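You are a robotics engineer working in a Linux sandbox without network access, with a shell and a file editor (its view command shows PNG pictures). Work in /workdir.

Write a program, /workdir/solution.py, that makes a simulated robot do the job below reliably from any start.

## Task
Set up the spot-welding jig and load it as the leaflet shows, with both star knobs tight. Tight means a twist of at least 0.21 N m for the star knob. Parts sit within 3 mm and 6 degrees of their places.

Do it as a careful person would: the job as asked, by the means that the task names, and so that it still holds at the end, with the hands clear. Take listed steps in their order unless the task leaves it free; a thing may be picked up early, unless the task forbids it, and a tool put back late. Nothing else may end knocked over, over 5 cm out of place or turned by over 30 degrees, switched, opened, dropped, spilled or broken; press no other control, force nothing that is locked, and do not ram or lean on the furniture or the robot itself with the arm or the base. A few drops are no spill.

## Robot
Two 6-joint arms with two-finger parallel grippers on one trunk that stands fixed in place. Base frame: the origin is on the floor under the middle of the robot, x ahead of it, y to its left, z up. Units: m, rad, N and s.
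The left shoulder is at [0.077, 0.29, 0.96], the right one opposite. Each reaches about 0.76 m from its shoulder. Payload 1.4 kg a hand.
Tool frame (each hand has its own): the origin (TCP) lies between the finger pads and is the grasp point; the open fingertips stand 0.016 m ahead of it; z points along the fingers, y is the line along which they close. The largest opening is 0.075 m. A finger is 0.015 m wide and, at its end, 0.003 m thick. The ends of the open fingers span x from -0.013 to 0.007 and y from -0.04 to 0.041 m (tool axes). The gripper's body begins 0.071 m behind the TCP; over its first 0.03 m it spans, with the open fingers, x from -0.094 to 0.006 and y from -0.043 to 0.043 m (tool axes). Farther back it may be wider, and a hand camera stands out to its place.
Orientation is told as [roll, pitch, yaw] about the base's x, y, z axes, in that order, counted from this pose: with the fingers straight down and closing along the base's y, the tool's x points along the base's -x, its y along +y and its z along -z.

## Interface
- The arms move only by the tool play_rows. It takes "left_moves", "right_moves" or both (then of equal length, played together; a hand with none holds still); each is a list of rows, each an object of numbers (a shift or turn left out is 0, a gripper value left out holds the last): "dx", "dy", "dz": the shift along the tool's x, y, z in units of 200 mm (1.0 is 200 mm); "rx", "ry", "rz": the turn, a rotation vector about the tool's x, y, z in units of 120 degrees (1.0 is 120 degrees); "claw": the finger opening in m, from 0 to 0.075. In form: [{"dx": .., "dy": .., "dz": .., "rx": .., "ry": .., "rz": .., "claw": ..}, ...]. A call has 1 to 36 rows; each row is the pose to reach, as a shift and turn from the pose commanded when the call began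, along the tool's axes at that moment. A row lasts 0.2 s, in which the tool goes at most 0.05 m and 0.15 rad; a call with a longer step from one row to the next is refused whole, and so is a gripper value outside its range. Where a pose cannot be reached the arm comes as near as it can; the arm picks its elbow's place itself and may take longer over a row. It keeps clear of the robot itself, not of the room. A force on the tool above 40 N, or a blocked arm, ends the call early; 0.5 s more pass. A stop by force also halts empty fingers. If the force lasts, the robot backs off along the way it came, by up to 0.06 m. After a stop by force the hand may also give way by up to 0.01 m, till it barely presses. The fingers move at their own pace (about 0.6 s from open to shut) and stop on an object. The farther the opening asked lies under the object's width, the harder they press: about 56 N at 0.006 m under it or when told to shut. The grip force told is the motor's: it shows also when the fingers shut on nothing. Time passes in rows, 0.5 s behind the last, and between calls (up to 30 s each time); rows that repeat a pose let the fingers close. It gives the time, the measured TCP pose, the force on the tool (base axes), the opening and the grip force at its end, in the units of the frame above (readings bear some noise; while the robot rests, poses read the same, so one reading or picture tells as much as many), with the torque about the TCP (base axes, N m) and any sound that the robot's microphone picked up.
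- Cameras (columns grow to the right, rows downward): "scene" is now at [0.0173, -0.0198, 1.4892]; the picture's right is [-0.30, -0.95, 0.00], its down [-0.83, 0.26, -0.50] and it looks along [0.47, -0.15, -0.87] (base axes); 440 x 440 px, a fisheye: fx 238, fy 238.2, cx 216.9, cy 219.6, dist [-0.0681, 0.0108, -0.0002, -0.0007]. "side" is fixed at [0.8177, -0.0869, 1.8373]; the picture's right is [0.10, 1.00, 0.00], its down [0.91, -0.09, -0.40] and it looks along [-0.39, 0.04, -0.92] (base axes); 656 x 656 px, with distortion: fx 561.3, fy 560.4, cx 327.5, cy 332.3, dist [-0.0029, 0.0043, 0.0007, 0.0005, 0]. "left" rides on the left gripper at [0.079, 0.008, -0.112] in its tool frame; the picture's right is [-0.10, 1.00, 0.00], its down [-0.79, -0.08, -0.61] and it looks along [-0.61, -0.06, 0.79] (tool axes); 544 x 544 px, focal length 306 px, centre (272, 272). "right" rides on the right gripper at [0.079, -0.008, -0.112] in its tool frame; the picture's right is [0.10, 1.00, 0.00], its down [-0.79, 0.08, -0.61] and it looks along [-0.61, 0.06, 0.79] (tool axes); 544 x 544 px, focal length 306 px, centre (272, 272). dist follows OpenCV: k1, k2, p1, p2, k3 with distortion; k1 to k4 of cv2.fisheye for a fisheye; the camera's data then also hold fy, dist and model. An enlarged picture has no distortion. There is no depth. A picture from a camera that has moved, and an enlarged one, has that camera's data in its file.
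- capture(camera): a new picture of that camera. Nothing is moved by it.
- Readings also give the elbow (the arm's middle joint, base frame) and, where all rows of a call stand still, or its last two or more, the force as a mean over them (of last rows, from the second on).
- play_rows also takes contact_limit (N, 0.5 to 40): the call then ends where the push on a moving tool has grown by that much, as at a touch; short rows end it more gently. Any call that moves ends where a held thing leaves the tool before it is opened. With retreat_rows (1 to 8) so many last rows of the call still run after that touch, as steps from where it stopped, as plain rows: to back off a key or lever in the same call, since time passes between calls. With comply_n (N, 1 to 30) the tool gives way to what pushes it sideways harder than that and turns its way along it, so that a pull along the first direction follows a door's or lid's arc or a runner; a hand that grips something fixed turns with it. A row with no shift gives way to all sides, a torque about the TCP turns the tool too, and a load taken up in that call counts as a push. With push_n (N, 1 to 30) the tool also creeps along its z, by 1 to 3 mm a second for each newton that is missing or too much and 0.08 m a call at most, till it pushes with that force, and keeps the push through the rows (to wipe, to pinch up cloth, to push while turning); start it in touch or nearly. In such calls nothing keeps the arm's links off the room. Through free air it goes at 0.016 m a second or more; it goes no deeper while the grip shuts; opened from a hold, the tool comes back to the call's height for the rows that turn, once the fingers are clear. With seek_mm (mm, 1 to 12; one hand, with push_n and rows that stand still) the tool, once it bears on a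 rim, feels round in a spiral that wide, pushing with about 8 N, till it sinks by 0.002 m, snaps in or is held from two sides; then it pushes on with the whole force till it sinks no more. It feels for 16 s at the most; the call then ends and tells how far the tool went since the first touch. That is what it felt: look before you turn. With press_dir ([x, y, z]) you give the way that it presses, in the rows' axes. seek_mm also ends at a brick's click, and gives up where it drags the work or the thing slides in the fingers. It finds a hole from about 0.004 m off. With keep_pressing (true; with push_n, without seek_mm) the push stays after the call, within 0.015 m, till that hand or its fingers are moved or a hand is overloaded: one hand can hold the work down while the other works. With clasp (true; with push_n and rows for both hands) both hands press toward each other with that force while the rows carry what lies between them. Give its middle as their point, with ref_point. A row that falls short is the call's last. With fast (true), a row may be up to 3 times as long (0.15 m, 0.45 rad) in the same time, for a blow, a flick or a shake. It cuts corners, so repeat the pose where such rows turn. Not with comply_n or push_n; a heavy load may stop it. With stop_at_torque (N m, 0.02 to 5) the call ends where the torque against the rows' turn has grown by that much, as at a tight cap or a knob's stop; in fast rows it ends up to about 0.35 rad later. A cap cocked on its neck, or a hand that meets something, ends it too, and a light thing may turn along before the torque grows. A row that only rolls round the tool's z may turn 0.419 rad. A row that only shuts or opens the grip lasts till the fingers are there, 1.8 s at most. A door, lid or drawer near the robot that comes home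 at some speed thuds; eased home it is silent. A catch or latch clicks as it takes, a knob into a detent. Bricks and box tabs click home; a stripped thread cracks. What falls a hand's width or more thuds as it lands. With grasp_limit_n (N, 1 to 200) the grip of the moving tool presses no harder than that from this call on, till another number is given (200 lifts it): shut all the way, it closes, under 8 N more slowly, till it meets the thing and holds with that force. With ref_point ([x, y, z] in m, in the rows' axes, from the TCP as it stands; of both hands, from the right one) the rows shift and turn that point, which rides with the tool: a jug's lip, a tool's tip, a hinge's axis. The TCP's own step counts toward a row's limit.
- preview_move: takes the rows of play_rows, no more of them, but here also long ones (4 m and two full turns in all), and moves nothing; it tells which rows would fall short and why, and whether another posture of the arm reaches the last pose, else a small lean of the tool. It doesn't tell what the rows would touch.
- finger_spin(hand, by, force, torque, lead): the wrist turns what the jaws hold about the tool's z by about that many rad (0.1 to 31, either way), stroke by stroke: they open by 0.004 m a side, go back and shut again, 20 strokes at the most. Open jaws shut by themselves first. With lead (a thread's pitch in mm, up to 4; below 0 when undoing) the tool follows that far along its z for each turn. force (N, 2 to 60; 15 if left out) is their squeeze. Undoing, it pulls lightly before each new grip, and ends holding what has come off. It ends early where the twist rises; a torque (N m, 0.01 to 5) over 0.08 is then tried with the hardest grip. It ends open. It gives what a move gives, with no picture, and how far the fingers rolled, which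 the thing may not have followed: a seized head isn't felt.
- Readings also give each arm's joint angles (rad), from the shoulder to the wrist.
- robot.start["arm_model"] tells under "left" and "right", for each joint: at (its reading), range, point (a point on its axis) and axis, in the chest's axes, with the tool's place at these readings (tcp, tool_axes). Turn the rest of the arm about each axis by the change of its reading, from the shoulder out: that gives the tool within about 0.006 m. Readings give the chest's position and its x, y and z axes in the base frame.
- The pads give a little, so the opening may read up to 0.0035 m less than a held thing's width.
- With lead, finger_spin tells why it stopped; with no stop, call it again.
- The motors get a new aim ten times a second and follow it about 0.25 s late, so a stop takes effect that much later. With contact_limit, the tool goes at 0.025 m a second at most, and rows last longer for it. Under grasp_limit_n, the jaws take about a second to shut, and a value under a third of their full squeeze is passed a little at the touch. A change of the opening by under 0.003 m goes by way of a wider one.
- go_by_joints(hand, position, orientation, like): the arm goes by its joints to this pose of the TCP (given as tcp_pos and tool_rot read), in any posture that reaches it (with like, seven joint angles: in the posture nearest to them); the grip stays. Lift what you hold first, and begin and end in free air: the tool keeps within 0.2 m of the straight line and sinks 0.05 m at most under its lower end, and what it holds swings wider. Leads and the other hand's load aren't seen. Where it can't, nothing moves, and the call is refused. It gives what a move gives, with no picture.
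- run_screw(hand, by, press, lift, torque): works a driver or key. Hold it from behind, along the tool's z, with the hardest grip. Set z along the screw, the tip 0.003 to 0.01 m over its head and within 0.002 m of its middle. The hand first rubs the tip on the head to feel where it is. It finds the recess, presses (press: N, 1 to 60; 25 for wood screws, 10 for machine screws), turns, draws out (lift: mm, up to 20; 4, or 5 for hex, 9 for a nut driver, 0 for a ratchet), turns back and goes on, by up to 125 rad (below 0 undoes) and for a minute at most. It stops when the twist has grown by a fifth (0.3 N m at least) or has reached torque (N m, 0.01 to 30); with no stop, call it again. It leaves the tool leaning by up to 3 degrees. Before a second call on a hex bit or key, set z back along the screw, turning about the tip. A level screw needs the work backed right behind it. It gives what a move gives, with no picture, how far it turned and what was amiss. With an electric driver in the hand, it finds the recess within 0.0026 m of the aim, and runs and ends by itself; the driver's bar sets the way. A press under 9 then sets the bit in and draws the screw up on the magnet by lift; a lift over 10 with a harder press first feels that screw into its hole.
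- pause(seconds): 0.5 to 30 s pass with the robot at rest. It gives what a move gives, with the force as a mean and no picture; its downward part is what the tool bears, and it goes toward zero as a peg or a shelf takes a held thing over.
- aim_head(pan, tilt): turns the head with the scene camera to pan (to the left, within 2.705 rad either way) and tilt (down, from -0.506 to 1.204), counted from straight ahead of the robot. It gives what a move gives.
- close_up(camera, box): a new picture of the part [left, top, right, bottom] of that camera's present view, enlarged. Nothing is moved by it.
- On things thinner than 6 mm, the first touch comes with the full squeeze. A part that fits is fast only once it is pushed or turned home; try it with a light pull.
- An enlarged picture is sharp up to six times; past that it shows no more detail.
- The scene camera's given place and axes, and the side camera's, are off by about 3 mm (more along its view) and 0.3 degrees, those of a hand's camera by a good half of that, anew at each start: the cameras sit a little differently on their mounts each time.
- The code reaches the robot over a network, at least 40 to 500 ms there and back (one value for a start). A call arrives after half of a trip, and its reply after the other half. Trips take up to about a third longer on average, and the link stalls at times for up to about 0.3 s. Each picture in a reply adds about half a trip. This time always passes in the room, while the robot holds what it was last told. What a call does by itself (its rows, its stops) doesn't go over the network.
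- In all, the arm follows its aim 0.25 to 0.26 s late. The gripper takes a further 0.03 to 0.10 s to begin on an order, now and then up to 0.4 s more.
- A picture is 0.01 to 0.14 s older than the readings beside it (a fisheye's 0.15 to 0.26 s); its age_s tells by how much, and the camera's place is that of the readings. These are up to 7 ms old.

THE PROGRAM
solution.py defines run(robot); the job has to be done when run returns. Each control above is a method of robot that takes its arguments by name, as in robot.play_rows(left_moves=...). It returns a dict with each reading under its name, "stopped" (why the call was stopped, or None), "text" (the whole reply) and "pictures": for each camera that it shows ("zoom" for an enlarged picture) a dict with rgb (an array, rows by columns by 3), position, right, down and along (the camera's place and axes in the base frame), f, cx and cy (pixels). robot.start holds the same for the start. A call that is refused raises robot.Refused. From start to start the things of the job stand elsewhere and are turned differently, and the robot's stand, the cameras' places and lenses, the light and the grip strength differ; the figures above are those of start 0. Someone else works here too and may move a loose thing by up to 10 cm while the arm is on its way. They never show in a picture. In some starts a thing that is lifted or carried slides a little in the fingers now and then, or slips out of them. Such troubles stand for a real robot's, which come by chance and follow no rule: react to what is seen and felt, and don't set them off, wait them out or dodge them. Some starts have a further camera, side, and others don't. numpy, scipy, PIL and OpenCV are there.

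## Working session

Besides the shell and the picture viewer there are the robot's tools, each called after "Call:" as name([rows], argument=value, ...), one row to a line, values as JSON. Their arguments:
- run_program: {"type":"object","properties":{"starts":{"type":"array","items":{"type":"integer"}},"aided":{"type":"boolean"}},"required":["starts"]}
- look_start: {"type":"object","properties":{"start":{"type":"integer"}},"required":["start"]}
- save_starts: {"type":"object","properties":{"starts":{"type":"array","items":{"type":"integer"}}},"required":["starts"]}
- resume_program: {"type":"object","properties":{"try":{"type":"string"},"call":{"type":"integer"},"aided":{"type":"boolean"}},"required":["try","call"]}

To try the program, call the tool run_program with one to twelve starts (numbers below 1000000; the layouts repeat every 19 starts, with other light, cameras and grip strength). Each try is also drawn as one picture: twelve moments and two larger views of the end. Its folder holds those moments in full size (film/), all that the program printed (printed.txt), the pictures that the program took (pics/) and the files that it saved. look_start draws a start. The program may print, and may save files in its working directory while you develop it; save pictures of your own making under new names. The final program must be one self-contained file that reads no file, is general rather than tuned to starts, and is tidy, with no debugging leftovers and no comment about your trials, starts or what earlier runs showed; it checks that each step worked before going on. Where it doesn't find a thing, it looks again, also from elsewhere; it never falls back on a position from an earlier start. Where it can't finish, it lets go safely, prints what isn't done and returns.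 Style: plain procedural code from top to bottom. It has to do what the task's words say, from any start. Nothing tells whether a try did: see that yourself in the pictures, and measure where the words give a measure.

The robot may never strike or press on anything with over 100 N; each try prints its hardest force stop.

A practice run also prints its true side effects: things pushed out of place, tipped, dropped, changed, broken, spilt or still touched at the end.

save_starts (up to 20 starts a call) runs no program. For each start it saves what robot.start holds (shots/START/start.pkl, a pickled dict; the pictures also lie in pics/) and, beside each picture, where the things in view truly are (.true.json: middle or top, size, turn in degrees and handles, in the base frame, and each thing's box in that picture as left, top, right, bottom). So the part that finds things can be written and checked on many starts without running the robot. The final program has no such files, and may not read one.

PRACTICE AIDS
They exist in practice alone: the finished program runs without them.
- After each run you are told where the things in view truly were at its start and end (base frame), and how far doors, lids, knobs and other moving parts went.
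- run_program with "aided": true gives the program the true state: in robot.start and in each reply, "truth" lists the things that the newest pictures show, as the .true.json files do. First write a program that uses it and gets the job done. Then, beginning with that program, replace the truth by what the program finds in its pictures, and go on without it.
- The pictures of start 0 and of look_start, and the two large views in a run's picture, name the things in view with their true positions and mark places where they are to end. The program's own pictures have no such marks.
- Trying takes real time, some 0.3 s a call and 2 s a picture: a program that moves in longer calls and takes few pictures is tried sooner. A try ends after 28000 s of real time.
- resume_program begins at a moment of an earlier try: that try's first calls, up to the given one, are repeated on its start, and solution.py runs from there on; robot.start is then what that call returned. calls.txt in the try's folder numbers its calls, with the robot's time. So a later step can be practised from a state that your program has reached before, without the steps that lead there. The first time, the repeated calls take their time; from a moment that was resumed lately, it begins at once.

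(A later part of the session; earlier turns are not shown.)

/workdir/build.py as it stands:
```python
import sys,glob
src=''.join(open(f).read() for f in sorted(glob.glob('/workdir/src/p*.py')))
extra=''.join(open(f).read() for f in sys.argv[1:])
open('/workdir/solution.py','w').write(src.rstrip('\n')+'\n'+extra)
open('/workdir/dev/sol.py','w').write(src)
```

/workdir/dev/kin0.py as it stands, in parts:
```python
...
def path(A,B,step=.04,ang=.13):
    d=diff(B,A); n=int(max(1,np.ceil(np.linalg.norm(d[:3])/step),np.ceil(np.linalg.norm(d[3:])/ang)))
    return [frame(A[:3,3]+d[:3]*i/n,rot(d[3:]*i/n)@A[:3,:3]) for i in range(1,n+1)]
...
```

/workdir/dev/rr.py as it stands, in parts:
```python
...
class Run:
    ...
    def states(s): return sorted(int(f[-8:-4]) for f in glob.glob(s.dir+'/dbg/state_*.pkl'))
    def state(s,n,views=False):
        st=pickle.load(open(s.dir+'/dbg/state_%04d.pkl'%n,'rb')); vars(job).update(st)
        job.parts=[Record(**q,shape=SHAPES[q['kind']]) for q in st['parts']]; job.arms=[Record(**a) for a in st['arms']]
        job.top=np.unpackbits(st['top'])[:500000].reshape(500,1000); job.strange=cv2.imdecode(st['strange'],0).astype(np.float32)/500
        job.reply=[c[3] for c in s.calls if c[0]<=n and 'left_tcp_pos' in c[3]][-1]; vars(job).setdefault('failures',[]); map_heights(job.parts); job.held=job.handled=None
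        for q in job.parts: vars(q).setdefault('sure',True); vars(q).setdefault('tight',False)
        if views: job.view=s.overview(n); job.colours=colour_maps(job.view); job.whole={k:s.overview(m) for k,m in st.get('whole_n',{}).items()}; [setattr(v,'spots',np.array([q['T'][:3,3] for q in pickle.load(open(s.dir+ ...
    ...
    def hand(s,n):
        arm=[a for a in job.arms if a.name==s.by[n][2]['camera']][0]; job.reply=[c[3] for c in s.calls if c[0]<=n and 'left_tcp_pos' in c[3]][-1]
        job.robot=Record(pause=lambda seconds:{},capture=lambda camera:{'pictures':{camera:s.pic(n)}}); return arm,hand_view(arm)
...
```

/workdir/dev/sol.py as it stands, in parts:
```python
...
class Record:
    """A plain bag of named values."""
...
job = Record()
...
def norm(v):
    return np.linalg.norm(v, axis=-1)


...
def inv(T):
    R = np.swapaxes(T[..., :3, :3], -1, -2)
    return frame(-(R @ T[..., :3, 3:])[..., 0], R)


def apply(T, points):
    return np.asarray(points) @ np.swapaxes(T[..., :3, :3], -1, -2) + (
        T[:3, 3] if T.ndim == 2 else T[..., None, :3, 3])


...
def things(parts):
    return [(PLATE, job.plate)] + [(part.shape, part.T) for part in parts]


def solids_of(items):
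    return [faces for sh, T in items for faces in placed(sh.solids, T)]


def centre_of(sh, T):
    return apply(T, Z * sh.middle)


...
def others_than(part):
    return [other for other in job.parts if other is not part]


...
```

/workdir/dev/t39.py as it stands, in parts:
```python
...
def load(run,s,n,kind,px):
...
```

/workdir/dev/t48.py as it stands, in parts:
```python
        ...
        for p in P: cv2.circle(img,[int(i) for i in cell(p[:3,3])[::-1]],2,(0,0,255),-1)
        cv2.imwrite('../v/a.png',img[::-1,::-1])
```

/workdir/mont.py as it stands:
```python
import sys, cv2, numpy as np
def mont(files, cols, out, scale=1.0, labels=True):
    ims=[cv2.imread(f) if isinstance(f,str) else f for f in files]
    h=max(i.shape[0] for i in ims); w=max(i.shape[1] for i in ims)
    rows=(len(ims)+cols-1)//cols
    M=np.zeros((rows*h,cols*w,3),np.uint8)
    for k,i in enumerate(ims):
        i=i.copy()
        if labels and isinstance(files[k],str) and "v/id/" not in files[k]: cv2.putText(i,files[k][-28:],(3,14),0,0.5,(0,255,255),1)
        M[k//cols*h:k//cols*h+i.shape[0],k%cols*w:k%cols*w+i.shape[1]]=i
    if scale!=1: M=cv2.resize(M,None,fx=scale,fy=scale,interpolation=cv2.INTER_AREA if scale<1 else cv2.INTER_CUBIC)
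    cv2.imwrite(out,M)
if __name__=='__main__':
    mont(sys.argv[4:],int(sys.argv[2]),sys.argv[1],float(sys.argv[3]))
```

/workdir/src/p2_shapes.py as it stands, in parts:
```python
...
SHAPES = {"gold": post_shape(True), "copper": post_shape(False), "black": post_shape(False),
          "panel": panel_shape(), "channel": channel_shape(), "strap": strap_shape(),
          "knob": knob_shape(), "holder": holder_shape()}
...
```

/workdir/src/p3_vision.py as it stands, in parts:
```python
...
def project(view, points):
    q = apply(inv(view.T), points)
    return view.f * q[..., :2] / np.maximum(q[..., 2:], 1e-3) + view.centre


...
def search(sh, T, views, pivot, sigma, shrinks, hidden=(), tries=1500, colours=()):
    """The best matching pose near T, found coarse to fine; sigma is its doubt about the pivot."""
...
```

```bash
cd /workdir
grep -H "identify knob" runs/*/log.txt | sed 's/runs\///; s/log.txt://' | cut -c1-170; cat dev/t39.py; cat dev/idall.sh; cat dev/rr.py
```

```text
018_start19/ 411  1012  NOTE identify knob [1031.  214.] None share 0.51 n 295
018_start19/ 418  1031  NOTE identify knob [1031.  213.] None share 0.55 n 297
018_start19/ 425  1050  NOTE identify knob [1030.  214.] None share 0.57 n 298
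018_start19/ 432  1070  NOTE identify knob [1027.  214.] None share 0.44 n 338
018_start23/ 489  1339  NOTE identify knob [933. 189.] (array([ 0.46, -0.1 ,  0.82]), 'up', array([-0.31,  0.59,  0.75])) share 0.88 n 290
018_start31/ 509  1218  NOTE identify knob [340. 144.] (array([0.58, 0.67, 0.75]), 'up', array([0.02, 0.02, 1.  ])) share 0.99 n 306
018_start36/ 527  1343  NOTE identify knob [699.  40.] (array([0.76, 0.22, 0.76]), 'up', array([0.02, 0.03, 1.  ])) share 0.94 n 311
019_start52/ 562  1452  NOTE identify knob [868. 159.] (array([ 0.51, -0.02,  0.81]), 'up', array([-0.34,  0.6 ,  0.72])) share 0.96 n 323
019_start52/ 590  1527  NOTE identify knob [865. 154.] (array([ 0.52, -0.02,  0.82]), 'up', array([-0.4 ,  0.84,  0.37])) share 0.91 n 344
019_start52/ 613  1590  NOTE identify knob [866. 106.] (array([ 0.65, -0.02,  0.75]), 'up', array([ 0.02, -0.02,  1.  ])) share 0.91 n 309
019_start52/ 649  1686  NOTE identify knob [867. 107.] (array([ 0.65, -0.02,  0.75]), 'up', array([-0.01,  0.02, -1.  ])) share 0.96 n 346
019_start55/ 598  1490  NOTE identify knob [697.  44.] (array([0.75, 0.22, 0.76]), 'up', array([0.  , 0.02, 1.  ])) share 0.95 n 316
019_start55/ 627  1570  NOTE identify knob [695.  45.] (array([0.75, 0.22, 0.76]), 'up', array([0.03, 0.01, 1.  ])) share 0.96 n 313
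019_start55/ 654  1646  NOTE identify knob [694.  46.] (array([0.75, 0.22, 0.76]), 'up', array([0.03, 0.04, 1.  ])) share 0.96 n 319
019_start55/ 675  1707  NOTE identify knob [694.  46.] (array([0.75, 0.22, 0.76]), 'up', array([0.02, 0.03, 1.  ])) share 0.97 n 324
019_start55/ 703  1784  NOTE identify knob [694.  45.] (array([0.75, 0.22, 0.76]), 'up', array([0.02, 0.01, 1.  ])) share 0.97 n 309
019_start55/ 734  1875  NOTE identify knob [696.  45.] (array([0.75, 0.22, 0.76]), 'up', array([ 0.04, -0.02,  1.  ])) share 0.95 n 318
019_start55/ 762  1951  NOTE identify knob [694.  46.] (array([0.75, 0.22, 0.76]), 'up', array([ 0.01, -0.04,  1.  ])) share 0.98 n 322
020_start39/ 525  1219  NOTE identify knob [426. 178.] (array([0.53, 0.55, 0.75]), 'up', array([0.01, 1.  , 0.01])) share 0.94 n 293
020_start39/ 548  1268  NOTE identify knob [498. 318.] (array([0.34, 0.41, 0.74]), 'up', array([0.42, 0.3 , 0.86])) share 0.96 n 329
020_start39/ 690  1653  NOTE identify knob [426. 163.] (array([0.55, 0.56, 0.74]), 'up', array([-0.02,  0.03,  1.  ])) share 0.99 n 320
020_start40/ 877  2137  NOTE identify knob [682. 146.] (array([0.56, 0.21, 0.76]), 'up', array([-0.43,  0.1 ,  0.9 ])) share 0.90 n 252
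020_start40/ 905  2211  NOTE identify knob [828. 173.] None share 0.61 n 306
020_start40/ 914  2237  NOTE identify knob [828. 173.] (array([0.52, 0.03, 0.78]), 'up', array([ 0.13,  0.97, -0.19])) share 0.73 n 297
020_start40/ 968  2388  NOTE identify knob [829. 164.] (array([0.53, 0.03, 0.76]), 'up', array([0.1 , 0.88, 0.46])) share 0.73 n 256
020_start40/1079  2714  NOTE identify knob [827. 168.] None share 0.68 n 329
020_start40/1092  2741  NOTE identify knob [827. 168.] (array([0.52, 0.03, 0.77]), 'up', array([0.14, 0.88, 0.46])) share 0.71 n 303
020_start40/1117  2807  NOTE identify knob [827. 168.] None share 0.55 n 306
020_start40/1145  2879  NOTE identify knob [827. 168.] (array([0.52, 0.03, 0.77]), 'up', array([-0.04,  0.88,  0.47])) share 0.71 n 304
020_start41/ 882  2148  NOTE identify knob [530. 214.] (array([0.47, 0.4 , 0.75]), 'up', array([ 0.01, -0.02,  1.  ])) share 0.93 n 325
020_start41/ 910  2216  NOTE identify knob [575. 163.] (array([0.55, 0.36, 0.75]), 'up', array([0.01, 0.01, 1.  ])) share 0.99 n 322
020_start44/ 855  1950  NOTE identify knob [402. 309.] (array([0.34, 0.52, 0.75]), 'up', array([0.06, 0.02, 1.  ])) share 0.88 n 306
020_start44/ 944  2141  NOTE identify knob [720. 300.] (array([0.35, 0.15, 0.75]), 'up', array([ 0.02, -0.01,  1.  ])) share 0.90 n 313
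020_start44/1033  2339  NOTE identify knob [719. 300.] (array([0.35, 0.15, 0.75]), 'up', array([ 0.  , -0.02,  1.  ])) share 0.88 n 313
020_start44/1125  2538  NOTE identify knob [721. 301.] (array([0.35, 0.15, 0.75]), 'up', array([-0.02, -0.01,  1.  ])) share 0.92 n 321
020_start44/1210  2728  NOTE identify knob [721. 301.] (array([0.35, 0.15, 0.75]), 'up', array([0.02, 0.05, 1.  ])) share 0.93 n 305
020_start44/1242  2805  NOTE identify knob [618. 215.] (array([0.44, 0.27, 0.79]), 'up', array([0.  , 1.  , 0.07])) share 0.74 n 323
020_start44/1387  3154  NOTE identify knob [615. 161.] None share 0.69 n 324
020_start44/1396  3179  NOTE identify knob [615. 161.] None share 0.62 n 318
020_start46/ 662  1626  NOTE identify knob [503. 369.] (array([0.28, 0.38, 0.75]), 'up', array([0.  , 0.01, 1.  ])) share 0.97 n 318
020_start46/ 713  1746  NOTE identify knob [646. 190.] None share 0.63 n 267
020_start46/ 722  1772  NOTE identify knob [646. 190.] None share 0.60 n 192
020_start46/ 729  1791  NOTE identify knob [646. 190.] (array([0.46, 0.23, 0.82]), 'up', array([-0.02,  0.07,  1.  ])) share 0.97 n 300
020_start47/ 988  2373  NOTE identify knob [609. 135.] (array([0.59, 0.32, 0.75]), 'up', array([-0.  , -0.06,  1.  ])) share 0.97 n 325
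020_start47/1119  2662  NOTE identify knob [676. 111.] (array([0.63, 0.23, 0.76]), 'up', array([ 0.25,  0.97, -0.02])) share 0.78 n 294
020_start47/1168  2763  NOTE identify knob [1025.  252.] (array([ 0.41, -0.21,  0.75]), 'up', array([ 0.02, -0.05,  1.  ])) share 0.84 n 323
020_start47/1257  2974  NOTE identify knob [862. 337.] (array([ 0.31, -0.01,  0.75]), 'up', array([ 0.03, -0.03,  1.  ])) share 0.96 n 304
020_start51/ 718  1985  NOTE identify knob [280. 331.] (array([0.32, 0.65, 0.74]), 'up', array([-0.01, -0.03, -1.  ])) share 0.89 n 333
020_start51/ 742  2052  NOTE identify knob [527. 190.] None share 0.58 n 332
020_start51/ 751  2080  NOTE identify knob [533. 193.] None share 0.68 n 301
020_start51/ 776  2143  NOTE identify knob [533. 193.] None share 0.57 n 302
020_start51/ 804  2215  NOTE identify knob [533. 193.] (array([0.5 , 0.39, 0.75]), 'up', array([-0.3 ,  0.87,  0.39])) share 0.71 n 286
020_start51/ 828  2279  NOTE identify knob [538. 193.] (array([0.5 , 0.4 , 0.75]), 'up', array([ 0.24,  0.97, -0.04])) share 0.87 n 262
020_start51/ 863  2379  NOTE identify knob [909. 265.] (array([ 0.4 , -0.07,  0.75]), 'up', array([-0.05,  0.02,  1.  ])) share 1.00 n 321
020_start51/ 988  2785  NOTE identify knob [910. 238.] (array([ 0.44, -0.07,  0.75]), 'up', array([0.05, 0.  , 1.  ])) share 0.99 n 319
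020_start57/ 618  1494  NOTE identify knob [755. 282.] (array([0.38, 0.11, 0.75]), 'up', array([-0.02,  0.13,  0.99])) share 0.93 n 302
020_start57/ 645  1560  NOTE identify knob [752. 250.] (array([0.42, 0.12, 0.75]), 'up', array([0.07, 0.56, 0.82])) share 0.97 n 331
020_start57/ 744  1785  NOTE identify knob [821. 338.] (array([0.31, 0.03, 0.75]), 'up', array([0.  , 0.03, 1.  ])) share 0.92 n 316
020_start57/ 828  1978  NOTE identify knob [1143.  291.] (array([ 0.37, -0.34,  0.75]), 'up', array([-0.01, -0.01,  1.  ])) share 0.95 n 310
020_start57/ 877  2091  NOTE identify knob [1045.  260.] (array([ 0.4 , -0.23,  0.77]), 'up', array([0.  , 0.01, 1.  ])) share 0.99 n 317
021_start59/ 505  1389  NOTE identify knob [325. 192.] (array([0.51, 0.66, 0.75]), 'up', array([-0.02,  0.01,  1.  ])) share 0.93 n 318
021_start65/ 496  1210  NOTE identify knob [877. 191.] (array([ 0.46, -0.03,  0.82]), 'up', array([ 0.01, -0.02,  1.  ])) share 0.99 n 320
021_start65/ 517  1261  NOTE identify knob [877. 191.] (array([ 0.46, -0.03,  0.82]), 'up', array([-0.01, -0.01,  1.  ])) share 1.00 n 309
024_start73/ 592  1511  NOTE identify knob [946. 338.] (array([ 0.31, -0.11,  0.76]), 'up', array([0.06, 0.15, 0.99])) share 0.98 n 315
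024_start74/ 629  1486  NOTE identify knob [901. 259.] (array([ 0.4 , -0.06,  0.75]), 'up', array([ 0.03, -0.01,  1.  ])) share 1.00 n 323
from rr import *
import sol,re
# benchmark of identify on all recorded cases: t39.py PART OF [names...]
NAME={'gold':'locating','copper':'backing','black':'rest','panel':'panel','channel':'channel','strap':'strap','knob':'knob'}
def cases():
    out=[]
    for d in sorted(glob.glob('/workdir/runs/01[89]_start*')+glob.glob('/workdir/runs/02*_start*')):
        seen=[]
        for l in open(d+'/log.txt') if os.path.exists(d+'/log.txt') else ():
            m=re.search(r'identify (\w+) \[\s*([\d.]+)\s+([\d.]+)\s*\]',l)
            if m:
                px=np.array([float(m.group(2)),float(m.group(3))]); seen.append((m.group(1),px))
                if sum(k==m.group(1) and norm(p-px)<8 for k,p in seen)<=(4 if ' None' in l or '20_start4' in d else 2):
                    out.append((int(d.split('/')[-1][:3]),int(d.split('start')[1]),int(l.split()[0]),m.group(1),px))
    return out
RUNS={}
def load(run,s,n,kind,px):
    R=RUNS.get((run,s)) or RUNS.setdefault((run,s),Run(run,s)); st=max(m for m in R.states() if m<n); R.state(st); job.view=R.overview(st); job.colours=colour_maps(job.view); job.whole={kind:R.overview(job.whole_n[kind])} if kind in getattr(job,'whole_n',{}) else {}
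    step=[Record(kind=k,slots=job.plate@np.array(sl)) for k,sl,d in STEPS if k==kind][0]
    cap=max(c[0] for c in R.calls if c[0]<=n and c[1]=='capture'); v=R.hand(cap)[1]; v.zoom=2
    sol.view_from_above=lambda spot,size:v
    part=next((p for p in job.parts if p.kind==kind and not p.sure),None); g=[]
    if part: job.parts.remove(part); g=[part.T]
    tr=[t for i in range(st-3,st+1) for t in R.by[i][3].get('truth',[])]+R.by[cap][3].get('truth',[])
    d=[min((box_centre(p.shape,p.T)-t['centre'] for t in tr if NAME.get(p.kind,'holder') in t['name']),key=norm,default=np.ones(3)) for p in job.parts]; d=np.median([x for x in d if norm(x)<.02],0)
    tr=[dict(t,centre=(t['centre']+d).round(3)) for t in tr]
    tr=[t for t in tr if NAME[kind] in t['name'] and not any(norm(box_centre(p.shape,p.T)-t['centre'])<.007 for p in job.parts)]
    t=min(tr,key=lambda t:norm(project(job.view,np.array([t['centre']]))[0]-px)) if tr else None
    if t and norm(project(job.view,np.array([t['centre']]))[0]-px)>(70 if kind in('panel','channel') else 30): t=None
    return v,g+list(open_slots(step)),t
def box_centre(sh,T): return apply(T,(sh.corners.min(0)+sh.corners.max(0))/2)
def go(run,s,n,kind,px):
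    v,g,t=load(run,s,n,kind,px); t0=time.process_time(); T=sol.identify(kind,px,g); sh=SHAPES[kind]
    err=None if T is None or t is None else norm(box_centre(sh,T)-t['centre'])*1000
    tag='ok' if (T is None and t is None) or (err is not None and err<6.5) else 'NONE' if T is None else 'FALSE' if t is None else 'WRONG'
    print(tag,run,s,n,kind,t and t['centre'],'err %.1f'%err if err is not None else '',T[2,:3].round(1) if T is not None else '','%.0fs'%(time.process_time()-t0),'m %.2f'%getattr(sol.identify,'most',0),flush=True)
    c=project(v,np.array([t['centre']]) if t else on_level(job.view,px[None],job.table+.02))[0]; w=150 if kind in('panel','channel','strap') else 60
    img=draw(v,[(sh,T)] if T is not None else [],2); img=cv2.getRectSubPix(img,(4*w,4*w),(float(c[0]*2),float(c[1]*2))); img=cv2.resize(img,(240,240),interpolation=cv2.INTER_AREA)
    cv2.putText(img,'%s %d:%d %d'%(tag,run,s,n),(2,12),0,.45,(0,255,255),1); os.makedirs('/workdir/v/id',exist_ok=True); cv2.imwrite('/workdir/v/id/%d_%d_%04d.png'%(run,s,n),img)
if __name__=='__main__':
    C=cases()
    if len(sys.argv)>3: C=[c for c in C if '%d:%d:%d'%c[:3] in sys.argv[3:]]
    for c in C[int(sys.argv[1])::int(sys.argv[2])]: go(*c)
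#!/bin/bash
cd /workdir/dev; export OMP_NUM_THREADS=1; (python3 t39.py 0 2 "$@" > ../v/id0.txt 2>&1 & python3 t39.py 1 2 "$@" > ../v/id1.txt 2>&1; wait); cd ..
cat v/id0.txt v/id1.txt | cut -d' ' -f1 | sort | uniq -c | tr '\n' ' '; cat v/id0.txt v/id1.txt | grep -v "^ok" | sort -k2,2n -k3,3n -k4,4n > v/idbad.txt
awk '{printf "%s:%s:%s:%s ", substr($1,1,1),$2,$3,$4}' v/idbad.txt; echo; python3 mont.py v/a.png 7 1 $(awk '{printf "v/id/%d_%d_%04d.png ", $2,$3,$4}' v/idbad.txt)
import sys,time,pickle,glob,json,os; sys.path.insert(0,'/workdir/dev'); sys.path.insert(0,'/workdir')
from mont import mont
import sol
from sol import *
np.set_printoptions(precision=2,suppress=True,linewidth=170)
class Run:
    def __init__(s,run,start):
        s.dir=glob.glob(f'/workdir/runs/{run:03d}_start{start}')[0]; s.calls=pickle.load(open(s.dir+'/calls.pkl','rb'))
        files=sorted((f for f in glob.glob(s.dir+'/pics/*.png') if not os.path.basename(f).startswith('000')),key=lambda f:int(os.path.basename(f).split('_')[0]))
        s.file={}; it=iter(files)
        for n,name,k,r,p in s.calls:
            if name in('capture','close_up'): s.file[n]=next(it)
        s.by={c[0]:c for c in s.calls}
    def pic(s,n):
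        p=dict(list(s.by[n][4].values())[0]); p['rgb']=cv2.imread(s.file[n])[:,:,::-1].copy(); return p
    def states(s): return sorted(int(f[-8:-4]) for f in glob.glob(s.dir+'/dbg/state_*.pkl'))
    def state(s,n,views=False):
        st=pickle.load(open(s.dir+'/dbg/state_%04d.pkl'%n,'rb')); vars(job).update(st)
        job.parts=[Record(**q,shape=SHAPES[q['kind']]) for q in st['parts']]; job.arms=[Record(**a) for a in st['arms']]
        job.top=np.unpackbits(st['top'])[:500000].reshape(500,1000); job.strange=cv2.imdecode(st['strange'],0).astype(np.float32)/500
        job.reply=[c[3] for c in s.calls if c[0]<=n and 'left_tcp_pos' in c[3]][-1]; vars(job).setdefault('failures',[]); map_heights(job.parts); job.held=job.handled=None
        for q in job.parts: vars(q).setdefault('sure',True); vars(q).setdefault('tight',False)
        if views: job.view=s.overview(n); job.colours=colour_maps(job.view); job.whole={k:s.overview(m) for k,m in st.get('whole_n',{}).items()}; [setattr(v,'spots',np.array([q['T'][:3,3] for q in pickle.load(open(s.dir+'/dbg/state_%04d.pkl'%st['whole_n'][k],'rb'))['parts']])) for k,v in job.whole.items()]
    def overview(s,n):
        n=max(c[0] for c in s.calls if c[0]<=n and c[1]=='close_up' and c[2]['camera']=='scene')
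        t=[s.pic(i) for i in range(n-3,n+1)]; return make_view(stitched(t),getattr(job,'levelling',np.eye(4))@camera_pose(t[0]))
    def hand(s,n):
        arm=[a for a in job.arms if a.name==s.by[n][2]['camera']][0]; job.reply=[c[3] for c in s.calls if c[0]<=n and 'left_tcp_pos' in c[3]][-1]
        job.robot=Record(pause=lambda seconds:{},capture=lambda camera:{'pictures':{camera:s.pic(n)}}); return arm,hand_view(arm)
def draw(view,items,scale=2,img=None,hidden=(),col=(0,255,0)):
    if img is None: img=cv2.resize(view.rgb[:,:,::-1].astype(np.uint8),None,fx=scale,fy=scale,interpolation=cv2.INTER_CUBIC)
    for sh,T in items:
        e=outline(sh,T,view,hidden)
        if len(e):
            for p in (project(view,apply(T,e[:,:3]))+.5)*scale-.5: cv2.circle(img,(int(p[0]*16),int(p[1]*16)),8,col,-1,cv2.LINE_AA,4)
    return img
def desc(c):
    T=c.T@c.G; return '%s %s yaw%d p%d s%d'%(c.arm.name,T[:3,3].round(3),round(np.arctan2(-T[0,1],T[1,1])/DEG),round(np.arctan2(-T[2,0],-T[2,2])/DEG),round(np.arcsin(T[2,1])/DEG))
def row_pose(row): return nudge(np.array([row[k] for k in ('dx','dy','dz','rx','ry','rz')])*np.r_[[.2]*3,[120*DEG]*3])
def trace(R,n0,n1,name=None,full=()):
    R.state(n0)
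    for n in range(n0+1,n1+1):
        _,nm,k,r,p=R.by[n]
        if 'left_tcp_pos' in r: job.reply=r
        for arm in job.arms:
            rows=k.get(arm.name+'_moves')
            if rows:
                if n in full: print('   ',' '.join(str((true_pose(arm,solve(arm,arm.aim@row_pose(w))[0],arm.errors)[:3,3]*1000).round().astype(int)) for w in rows))
                arm.aim=arm.aim@row_pose(rows[-1])
                print(n,len(rows),'aim',(true_pose(arm,aimed(arm),arm.errors)[:3,3]*1000).round(),'miss',offset(reading(arm),arm.aim)*np.r_[[1000]*3,[57.3]*3],'F',r[arm.name+'_force'],'slack %.2f'%solve(arm,arm.aim)[1],'gap %.1f'%(finger_gap(arm)*1000),[(t['centre'],t['yaw']) for t in r.get('truth',[]) if name and name in t['name']],r['stopped'] or '')
                if r['stopped']: arm.aim=reading(arm)
            if nm=='go_by_joints' and k['hand']==arm.name: arm.aim=frame(k['position'],Rotation.from_euler('xyz',k['orientation']).as_matrix())@DOWN
```

```bash
cd /workdir; cat src/p4_arm.py
```

```text
# ---------------------------------------------------------------- the arms
# Joints, alike for both arms: swing, shoulder, elbow, wrist pitch, wrist yaw, roll.

DOWN = frame(R=np.diag([-1.0, 1.0, -1.0]))
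STRETCH = 5
FRICTION = np.array([2.5, 11, 2.5, 2.5, 5, 4]) * 1e-3
BACK_OFF = np.array([13, 32, 18, 18, 19, 18]) * 1e-3
COMPLIANCE = np.array([0, 11, 14, 105, 125, 0]) * 1e-3
WEIGHTS = {"gold": 1.2, "copper": 1.4, "black": 1.3, "panel": 3.4, "channel": 1.05, "strap": 1.6, "knob": 0.1}


def make_arm(name, start):
    """Link lengths and joint ranges, taken from the robot's own description."""
    model = start["arm_model"][name]
    side = 1 if name == "left" else -1
    points = np.array(model["point"])[[0, 1, 3, 4, 5, 6]] + start["chest position"]
    at, limits = np.array(model["at"])[[0, 1, 3, 4, 5, 6]], np.array(model["range"])[[0, 1, 3, 4, 5, 6]]
    axis = np.array(model["axis"][5])
    wrist = points[4] - axis * ((points[4] - points[5]) @ axis)
    upper, fore = points[2] - points[1], points[3] - points[2]
    slopes = [np.arctan2(v[2], v @ np.cross(model["axis"][1], Z)) for v in (upper, fore)]
    tcp = np.array(model["tool_axes"]) @ (np.array(model["tcp"]) + start["chest position"] - wrist)
    limits = np.sort((limits - [[0], [0], [0], [0], [np.pi / 2], [0]]) * [[-side], [1], [1], [1], [side], [side]])
    arm = Record(name=name, side=side, base=np.r_[points[0, :2], points[1, 2]], tcp=tcp, limits=limits,
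                 links=(norm(points[1, :2] - points[0, :2]), norm(upper), norm(fore), norm(wrist - points[3])),
                 bend=at[2] - slopes[0] + slopes[1], errors=np.zeros(len(ERROR_SIGMA)), sightings=[],
                 parked=False, astray=False, lead=np.zeros(6), sag=np.zeros(6))
    arm.aim = reading(arm)
    arm.mount = inv(arm.aim) @ camera_pose(start["pictures"][name])
    return arm


def forward(arm, q):
    q = np.asarray(q, float)
    slopes = (0 * q[..., 0], np.pi / 2 - q[..., 1], np.pi / 2 + arm.bend - q[..., 1:3].sum(-1),
              np.pi / 2 - q[..., 1:4].sum(-1))
    out = sum(length * np.cos(a) for length, a in zip(arm.links, slopes))
    up = sum(length * np.sin(a) for length, a in zip(arm.links, slopes))
    return (frame(arm.base) @ turn(Z, q[..., 0]) @ frame(np.stack([out, 0 * out, up], -1))
            @ turn(Y, q[..., 1:4].sum(-1) - np.pi) @ turn(X, q[..., 4]) @ turn(Z, q[..., 5]) @ DOWN @ frame(arm.tcp))


def solve(arm, T):
    """Joint angles for tool poses, and their slack: how far they stay from the joints' limits, or STRETCH
    times how far from full stretch. Below 0, the pose is out of reach."""
    wrist = T[..., :3, 3] - T[..., :3, :3] @ arm.tcp - arm.base
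    swing = np.arctan2(wrist[..., 1], wrist[..., 0])
    c, s = np.cos(swing), np.sin(swing)
    zx, zy, zz = (T[..., i, 2] for i in range(3))
    pitch = np.arctan2(-(c * zx + s * zy), -zz)
    yaw = np.arcsin(np.clip(c * zy - s * zx, -1, 1))
    roll = np.arctan2(s * T[..., 0, 0] - c * T[..., 1, 0], c * T[..., 1, 1] - s * T[..., 0, 1])
    stub, upper, fore, last = arm.links
    out = norm(wrist[..., :2]) - stub + last * np.sin(pitch)
    up = wrist[..., 2] + last * np.cos(pitch)
    span = np.hypot(out, up)
    fold = np.arccos(np.clip((span ** 2 - upper ** 2 - fore ** 2) / (2 * upper * fore), -1, 1))
    shoulder = np.pi / 2 - np.arctan2(up, out) - np.arctan2(fore * np.sin(fold), upper + fore * np.cos(fold))
    q = np.stack([swing, shoulder, fold + arm.bend, pitch + np.pi - shoulder - fold - arm.bend, yaw, roll], -1)
    slack = np.minimum(q - arm.limits[:, 0], arm.limits[:, 1] - q).min(-1)
    return q, np.minimum(slack, (upper + fore - span) * STRETCH)


def tool_pose(position, yaw, pitch):
    """Fingers closing level; pitch leans them away from the camera's side."""
    return frame(position) @ turn(Z, yaw) @ turn(Y, -np.asarray(pitch)) @ DOWN


def reading(arm):
    R = Rotation.from_euler("xyz", job.reply[arm.name + "_tool_rot"]).as_matrix()
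    return frame(job.reply[arm.name + "_tcp_pos"], R) @ DOWN


def finger_gap(arm):
    return job.reply[arm.name + "_finger_gap"]


# What the readings miss: joint offsets, sag under gravity, the arm's seat, the camera's mount.
ERROR_SIGMA = np.r_[10, 10, 8, 50, 30, 50, 6, 4, 10, 6, 15, 5, 7, 5, 12, 0.1, [1.2] * 3, [3] * 3] * 1e-3


def joint_errors(q, errors):
    upper, fore, hand = np.sin(q[..., 1]), np.sin(q[..., 1:3].sum(-1) - 0.24), np.sin(q[..., 1:4].sum(-1))
    sag = np.stack([0 * upper, (upper + 0.7 * fore - 1.3) * errors[6], (fore - 0.9) * errors[7],
                    hand * errors[8], np.sin(q[..., 4]) * errors[9], 0 * upper], -1)
    return errors[:6] + sag


def base_shift(arm, errors):
    return frame(arm.base) @ nudge(errors[10:16]) @ frame(-arm.base)


def true_pose(arm, q, errors):
    return base_shift(arm, errors) @ forward(arm, q + joint_errors(q, errors))


def where(arm):
    """The tool's true pose, as well as the calibration tells it."""
    return true_pose(arm, joints_now(arm), arm.errors)


def joints_for(arm, T):
    """The joint readings at which the tool truly has this pose, and the least slack, read or true."""
    q, slack = solve(arm, inv(base_shift(arm, arm.errors)) @ T)
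    q = q - joint_errors(q, arm.errors)
    read = np.minimum(q - arm.limits[:, 0], arm.limits[:, 1] - q).min(-1)
    return q, np.min([slack, read, solve(arm, T)[1]], 0)


def inward(arm, poses):
    return unit((arm.base - poses[..., :3, 3]) * (1, 1, 0))


def over(arm, T, heights):
    """Poses at these heights over T, drawn toward the shoulder where the arm would be too stretched."""
    poses = frame(np.multiply.outer(heights, Z)) @ T
    least = np.minimum(joints_for(arm, T)[1], 0.04) + np.minimum(heights, 0.04) / 2
    for _ in range(3):
        lack = np.clip(least - joints_for(arm, poses)[1], 0, 0.15) / STRETCH
        poses = frame(inward(arm, poses) * lack[..., None]) @ poses
    return poses


def mount(arm, errors):
    return frame(errors[16:19]) @ arm.mount @ frame(R=rot(errors[19:22]))


def call(name, **arguments):
    reply = getattr(job.robot, name)(**arguments)
    if "time" in reply and "left_tcp_pos" in reply:
        job.reply = reply
    return reply


def play(arm, joints, claw=None, **options):
    """Runs the arm through these joint angles, a row or more for each; False if it was stopped."""
    arm.parked = False
    joints = np.clip(joints, arm.limits[:, 0] + 0.004, arm.limits[:, 1] - 0.004)
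    poses = forward(arm, [q for a, b in zip([aimed(arm), *joints], joints) for q in joint_path(arm, a, b, 0.045, 0.14)])
    for first in range(0, len(poses), 36):
        chunk = poses[first:first + 36]
        steps = offset(inv(arm.aim) @ chunk, np.eye(4)) / np.r_[[0.2] * 3, [120 * DEG] * 3]
        rows = [dict(zip(("dx", "dy", "dz", "rx", "ry", "rz"), step.tolist())) for step in steps]
        for row in rows if claw is not None else ():
            row["claw"] = float(claw)
        reply = call("play_rows", **{arm.name + "_moves": rows}, **options)
        arm.aim = chunk[-1]
        if "left the tool" in str(reply["stopped"]):
            job.held = None
        if reply["stopped"] or "out of reach" in reply["text"] or "push_n" in options:
            arm.aim, arm.astray = reading(arm), True
            return False
    return True


def regain(arm):
    """After a stop, the pose last commanded is known only roughly: this commands a known one."""
    if arm.astray:
        names = [arm.name + suffix for suffix in ("_tcp_pos", "_tool_rot", "_joint angles")]
        aim, (position, orientation, like) = reading(arm), (list(job.reply[name]) for name in names)
        try:
            call("go_by_joints", hand=arm.name, position=position, orientation=orientation, like=like)
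            arm.aim, arm.astray = aim, False
        except job.robot.Refused:
            arm.aim = reading(arm)


def aimed(arm):
    return solve(arm, arm.aim)[0]


def joints_now(arm):
    return solve(arm, reading(arm))[0]


def joint_path(arm, start, end, step=0.04, angle=0.125):
    """Joint angles along a straight joint move, each pose near enough to the one before."""
    fine = np.linspace(start, end, 41)
    poses = forward(arm, fine)
    d = offset(poses[1:], poses[:-1])
    way = np.r_[0, np.cumsum(np.maximum(norm(d[:, :3]) / step, norm(d[:, 3:]) / angle) + 1e-6)]
    stops = np.linspace(0, way[-1], int(np.ceil(way[-1])) + 1)[1:]
    return list(np.stack([np.interp(stops, way, column) for column in fine.T], -1))


def eased(path):
    """The same path, slowing down over its last two steps, so that the soft arm sways less."""
    stops = np.r_[:len(path) - 2, len(path) - np.array([2.2, 1.6, 1.2, 1])]
    return list(np.stack([np.interp(stops, np.arange(len(path)), column) for column in np.transpose(path)], -1))


def braced(arm, q):
    """The aim that keeps the joints at q, although they give way under the part that is held."""
    levers = (forward(arm, q[..., None, :] + np.eye(6) * 1e-3)[..., 2, 3] - forward(arm, q)[..., None, 2, 3]) * 1e3
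    return q + arm.sag + COMPLIANCE * levers * (WEIGHTS[job.held.kind] if job.held else 0)


def upright_path(arm, T, start, end, step):
    """Joint angles that carry the tool from one height over the pose T to another."""
    heights = np.linspace(start, end, int(abs(end - start) / step) + 2)[1:]
    return list(braced(arm, joints_for(arm, over(arm, T, heights))[0]) + arm.lead)


def run_in(arm, T, start):
    """Joint angles that bring each joint to T from the side that it leaves when the tool sinks.

    So friction holds each joint back by a known amount, which the aim makes up for.
    """
    q, above = joints_for(arm, over(arm, T, np.array([0, 3 * MM])))[0]
    arm.lead = FRICTION * np.sign(q - above)
    path = [braced(arm, q) + arm.lead + (above - q - BACK_OFF * np.sign(q - above)) * share
            for share in (1, 0.55, 0.25, 0.08, 0)]
    return joint_path(arm, start, path[0], 0.015, 0.08) + path


def learn_sag(arm, T):
    """Learns from the miss of the pose T how far the joints stay behind their aim."""
    arm.sag = (arm.sag + (joints_for(arm, T)[0] - joints_now(arm)) / 2).clip(-0.03, 0.03)


def settle(arm, T, tolerance, tries=3):
    """Brings the tool to rest at T; False if something holds it back."""
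    for _ in range(tries):
        path = run_in(arm, T, aimed(arm))
        if not play(arm, path + path[-1:]) or norm(offset(T, where(arm))[:3]) > 14 * MM:
            return False
        learn_sag(arm, T)
        miss = offset(T, where(arm))
        if max(norm(miss[:2]), abs(miss[2]) / 2) < tolerance:
            break
    return True


def rise(arm, height):
    """Lifts the tool straight up from where it is; False if it was stopped."""
    T, arm.sag = where(arm), np.zeros(6)
    arm.lead = FRICTION * np.sign(joints_for(arm, lifted(T, 3 * MM))[0] - joints_for(arm, T)[0])
    slow = min(height, 18 * MM)
    path = upright_path(arm, T, 0, slow, 5 * MM) + upright_path(arm, T, slow, height, 12 * MM)
    return play(arm, path + path[-1:] * 2)


def set_fingers(arm, gap, rows=4):
    return play(arm, [aimed(arm)] * rows, claw=gap)


def hand_view(arm):
    """A picture from the hand's camera, taken once the arm has stopped swaying, and placed by the calibration."""
    for _ in range(4):
        before = reading(arm)
        call("pause", seconds=0.5)
        if norm(offset(reading(arm), before)[:3]) < 0.5 * MM:
            break
    picture = call("capture", camera=arm.name)["pictures"][arm.name]
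    q = solve(arm, camera_pose(picture) @ inv(arm.mount))[0]
    tool = true_pose(arm, q, arm.errors)
    view = make_view(picture, tool @ mount(arm, arm.errors), placed(gripper_solids(finger_gap(arm)), tool))
    view.q, view.tool = q, tool
    return view


def note_sighting(arm, view, fit):
    """Keeps where the camera truly was, going by a fit of the jig about the tool's point."""
    spread = np.linalg.inv(fit.info + np.eye(6)) / 2 + np.diag(doubt(0.5, 0.5, 0.09, 0.09) ** 2)
    if joints_for(arm, view.tool)[1] > 0.07:
        arm.sightings.append((view.q, job.plate @ inv(fit.T) @ view.T, np.linalg.inv(np.linalg.cholesky(spread))))


def calibrate(arm):
    """Fits the arm's errors to its sightings of the jig."""
    q, cameras, weights = (np.array(column) for column in zip(*arm.sightings))

    def misfit(errors):
        d = offset(true_pose(arm, q, errors) @ mount(arm, errors) @ inv(arm.mount), cameras @ inv(arm.mount))
        return (weights @ d[..., None])[..., 0]

    for _ in range(3):
        r = misfit(arm.errors)
        trust = np.minimum(1, 5 / (norm(r)[:, None] + 1e-9)) ** 0.5
        J = np.array([(trust * (misfit(arm.errors + d) - r)).ravel() for d in np.diag(ERROR_SIGMA * 1e-3)]).T * 1e3
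        gradient = J.T @ (trust * r).ravel() + arm.errors / ERROR_SIGMA
        arm.errors = arm.errors - ERROR_SIGMA * np.linalg.solve(J.T @ J + np.eye(len(gradient)), gradient)
```

```bash
cd /workdir/dev; export OMP_NUM_THREADS=1; cat > t50.py <<'E'
from t39 import *
# all identify views of flat knobs, and the look views that followed
out=[]
for d in sorted(glob.glob('/workdir/runs/01[89]_start*')+glob.glob('/workdir/runs/02[0-5]_start*')):
    if not os.path.exists(d+'/log.txt') or not os.path.exists(d+'/calls.pkl'): continue
    run,s=int(d.split('/')[-1][:3]),int(d.split('start')[1]); L=open(d+'/log.txt').read().split('\n'); R=None
    for i,l in enumerate(L):
        m=re.search(r"identify knob .*array\(\[(.*?)\]\), 'up', array\(\[(.*?)\]\)",l)
        if not m: continue
        c,u=(np.array([float(x) for x in g.split(',')]) for g in m.groups())
        if abs(u[2])<.98: continue
        R=R or Run(run,s); n=int(l.split()[0]); st=max(x for x in R.states() if x<n); R.state(st)
        cap=max(x[0] for x in R.calls if x[0]<=n and x[1]=='capture'); v=R.hand(cap)[1]
        st2=min(x for x in R.states() if x>=n); R.state(st2)
        P=[p for p in job.parts if p.kind=='knob' and norm(centre_of(p.shape,p.T)-c)<.012]
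        if not P: continue
        T=P[0].T; hid=solids_of(things(others_than(P[0]))); looks=[]
        for l2 in L[i+1:]:
            if 'identify' in l2 or 'fingers' in l2: break
            if ' look knob' in l2: looks.append(R.hand(int(l2.split()[0]))[1])
        for w in [v]+looks: w.maps={}; w.image=w.soft=None
        out.append(Record(name='%d:%d:%d'%(run,s,n),T=T,hid=hid,views=[v]+looks[:2],table=job.table))
pickle.dump([dict(vars(o),views=[vars(v) for v in o.views]) for o in out],open('../v/knobs.pkl','wb'))
tiles=[]
for k,o in enumerate(out):
    t=[]
    for v in (o.views+[o.views[0]])[:2]:
        c=centre_of(SHAPES['knob'],o.T); p=project(v,c[None])[0]; w=int(v.f*.024/apply(inv(v.T),c)[2])
        im=cv2.getRectSubPix(v.rgb[:,:,::-1].copy(),(2*w,2*w),(float(p[0]),float(p[1]))); t.append(cv2.resize((255*(im/255.)**.6).astype(np.uint8),(110,110),interpolation=cv2.INTER_CUBIC))
    im=np.hstack(t); cv2.putText(im,'%d %s %s'%(k,o.name,'UD'[int(o.T[2,2]<0)]),(2,11),0,.4,(0,255,255),1); tiles.append(im)
while len(tiles)%7: tiles.append(tiles[0]*0)
cv2.imwrite('../v/a.png',np.vstack([np.hstack(tiles[i:i+7]) for i in range(0,len(tiles),7)])); print(len(out))
E
cd ..; python3 build.py >/dev/null; cd dev; python3 t50.py
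```

```text
Traceback (most recent call last):
  File "/workdir/dev/t50.py", line 29, in <module>
    im=cv2.getRectSubPix(v.rgb[:,:,::-1].copy(),(2*w,2*w),(float(p[0]),float(p[1]))); t.append(cv2.resize((255*(im/255.)**.6).astype(np.uint8),(110,110),interpolation=cv2.INTER_CUBIC))
cv2.error: OpenCV(4.12.0) /io/opencv/modules/core/src/matrix.cpp:246: error: (-215:Assertion failed) s >= 0 in function 'setSize'
```

View /workdir/v/a.png

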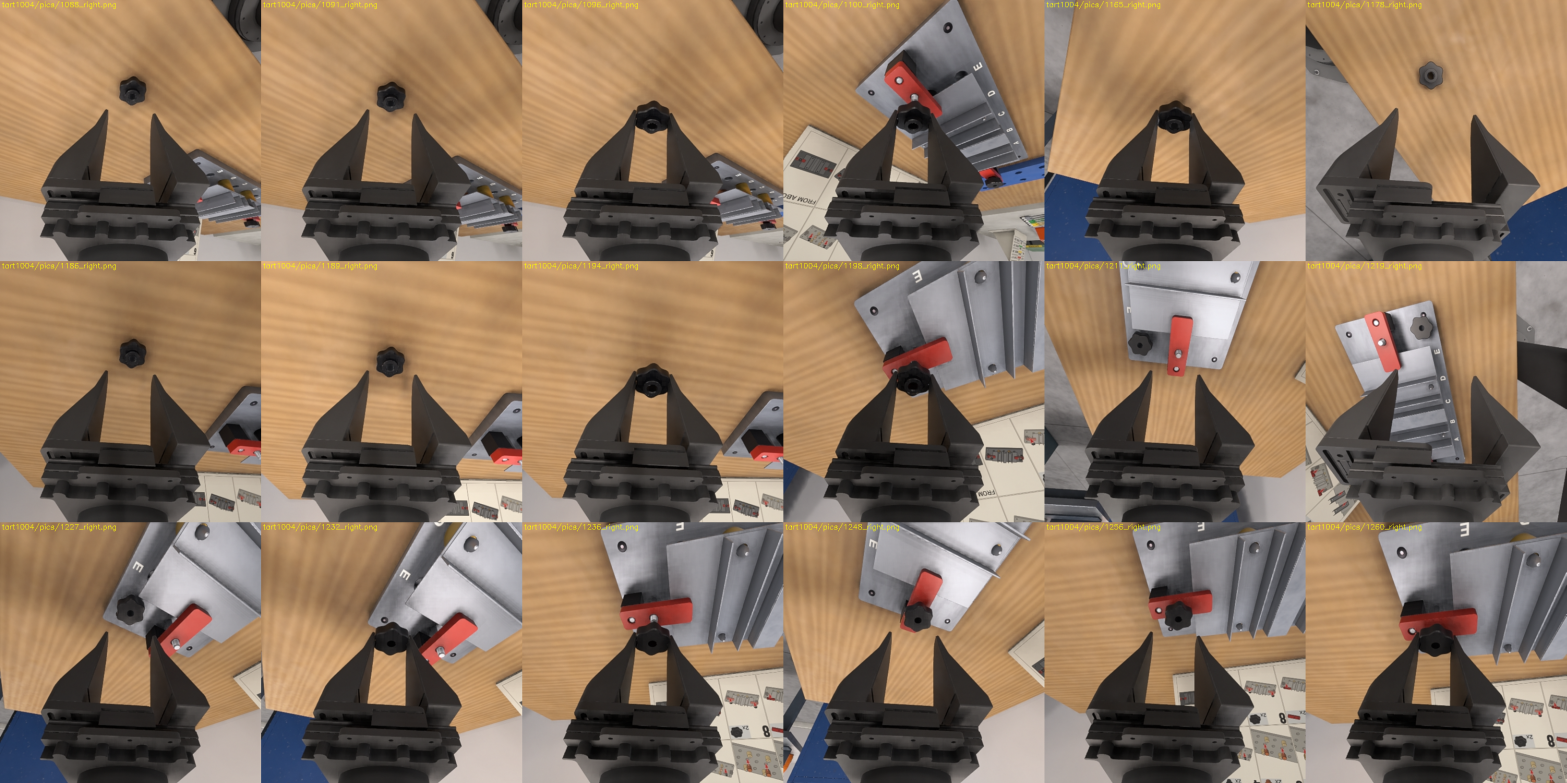

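```bash
cd /workdir/dev; export OMP_NUM_THREADS=1; cat > t51.py <<'E'
from rr import *
K=[Record(**o) for o in pickle.load(open('/workdir/v/knobs.pkl','rb'))]; sh=SHAPES['knob']
for o in K:
    c=centre_of(sh,o.T); o.views=[Record(**v) for v in o.views]
    o.views=[v for v in o.views if apply(inv(v.T),c)[2]>.05 and (abs(project(v,c[None])[0]-272)<250).all()]
K=[o for o in K if o.views]
if __name__=='__main__':
  tiles=[]
  for k,o in enumerate(K):
    t=[]
    for v in (o.views+[o.views[0]])[:2]:
        c=centre_of(sh,o.T); p=project(v,c[None])[0]; w=int(v.f*.024/apply(inv(v.T),c)[2])
        im=cv2.getRectSubPix(v.rgb[:,:,::-1].copy(),(2*w,2*w),(float(p[0]),float(p[1]))); t.append(cv2.resize((255*(im/255.)**.6).astype(np.uint8),(110,110),interpolation=cv2.INTER_CUBIC))
    im=np.hstack(t); cv2.putText(im,'%d %s %s'%(k,o.name,'UD'[int(o.T[2,2]<0)]),(2,11),0,.4,(0,255,255),1); tiles.append(im)
  while len(tiles)%7: tiles.append(tiles[0]*0)
  cv2.imwrite('../v/a.png',np.vstack([np.hstack(tiles[i:i+7]) for i in range(0,len(tiles),7)])); print(len(K))
E
python3 t51.py
```

```text
36
```

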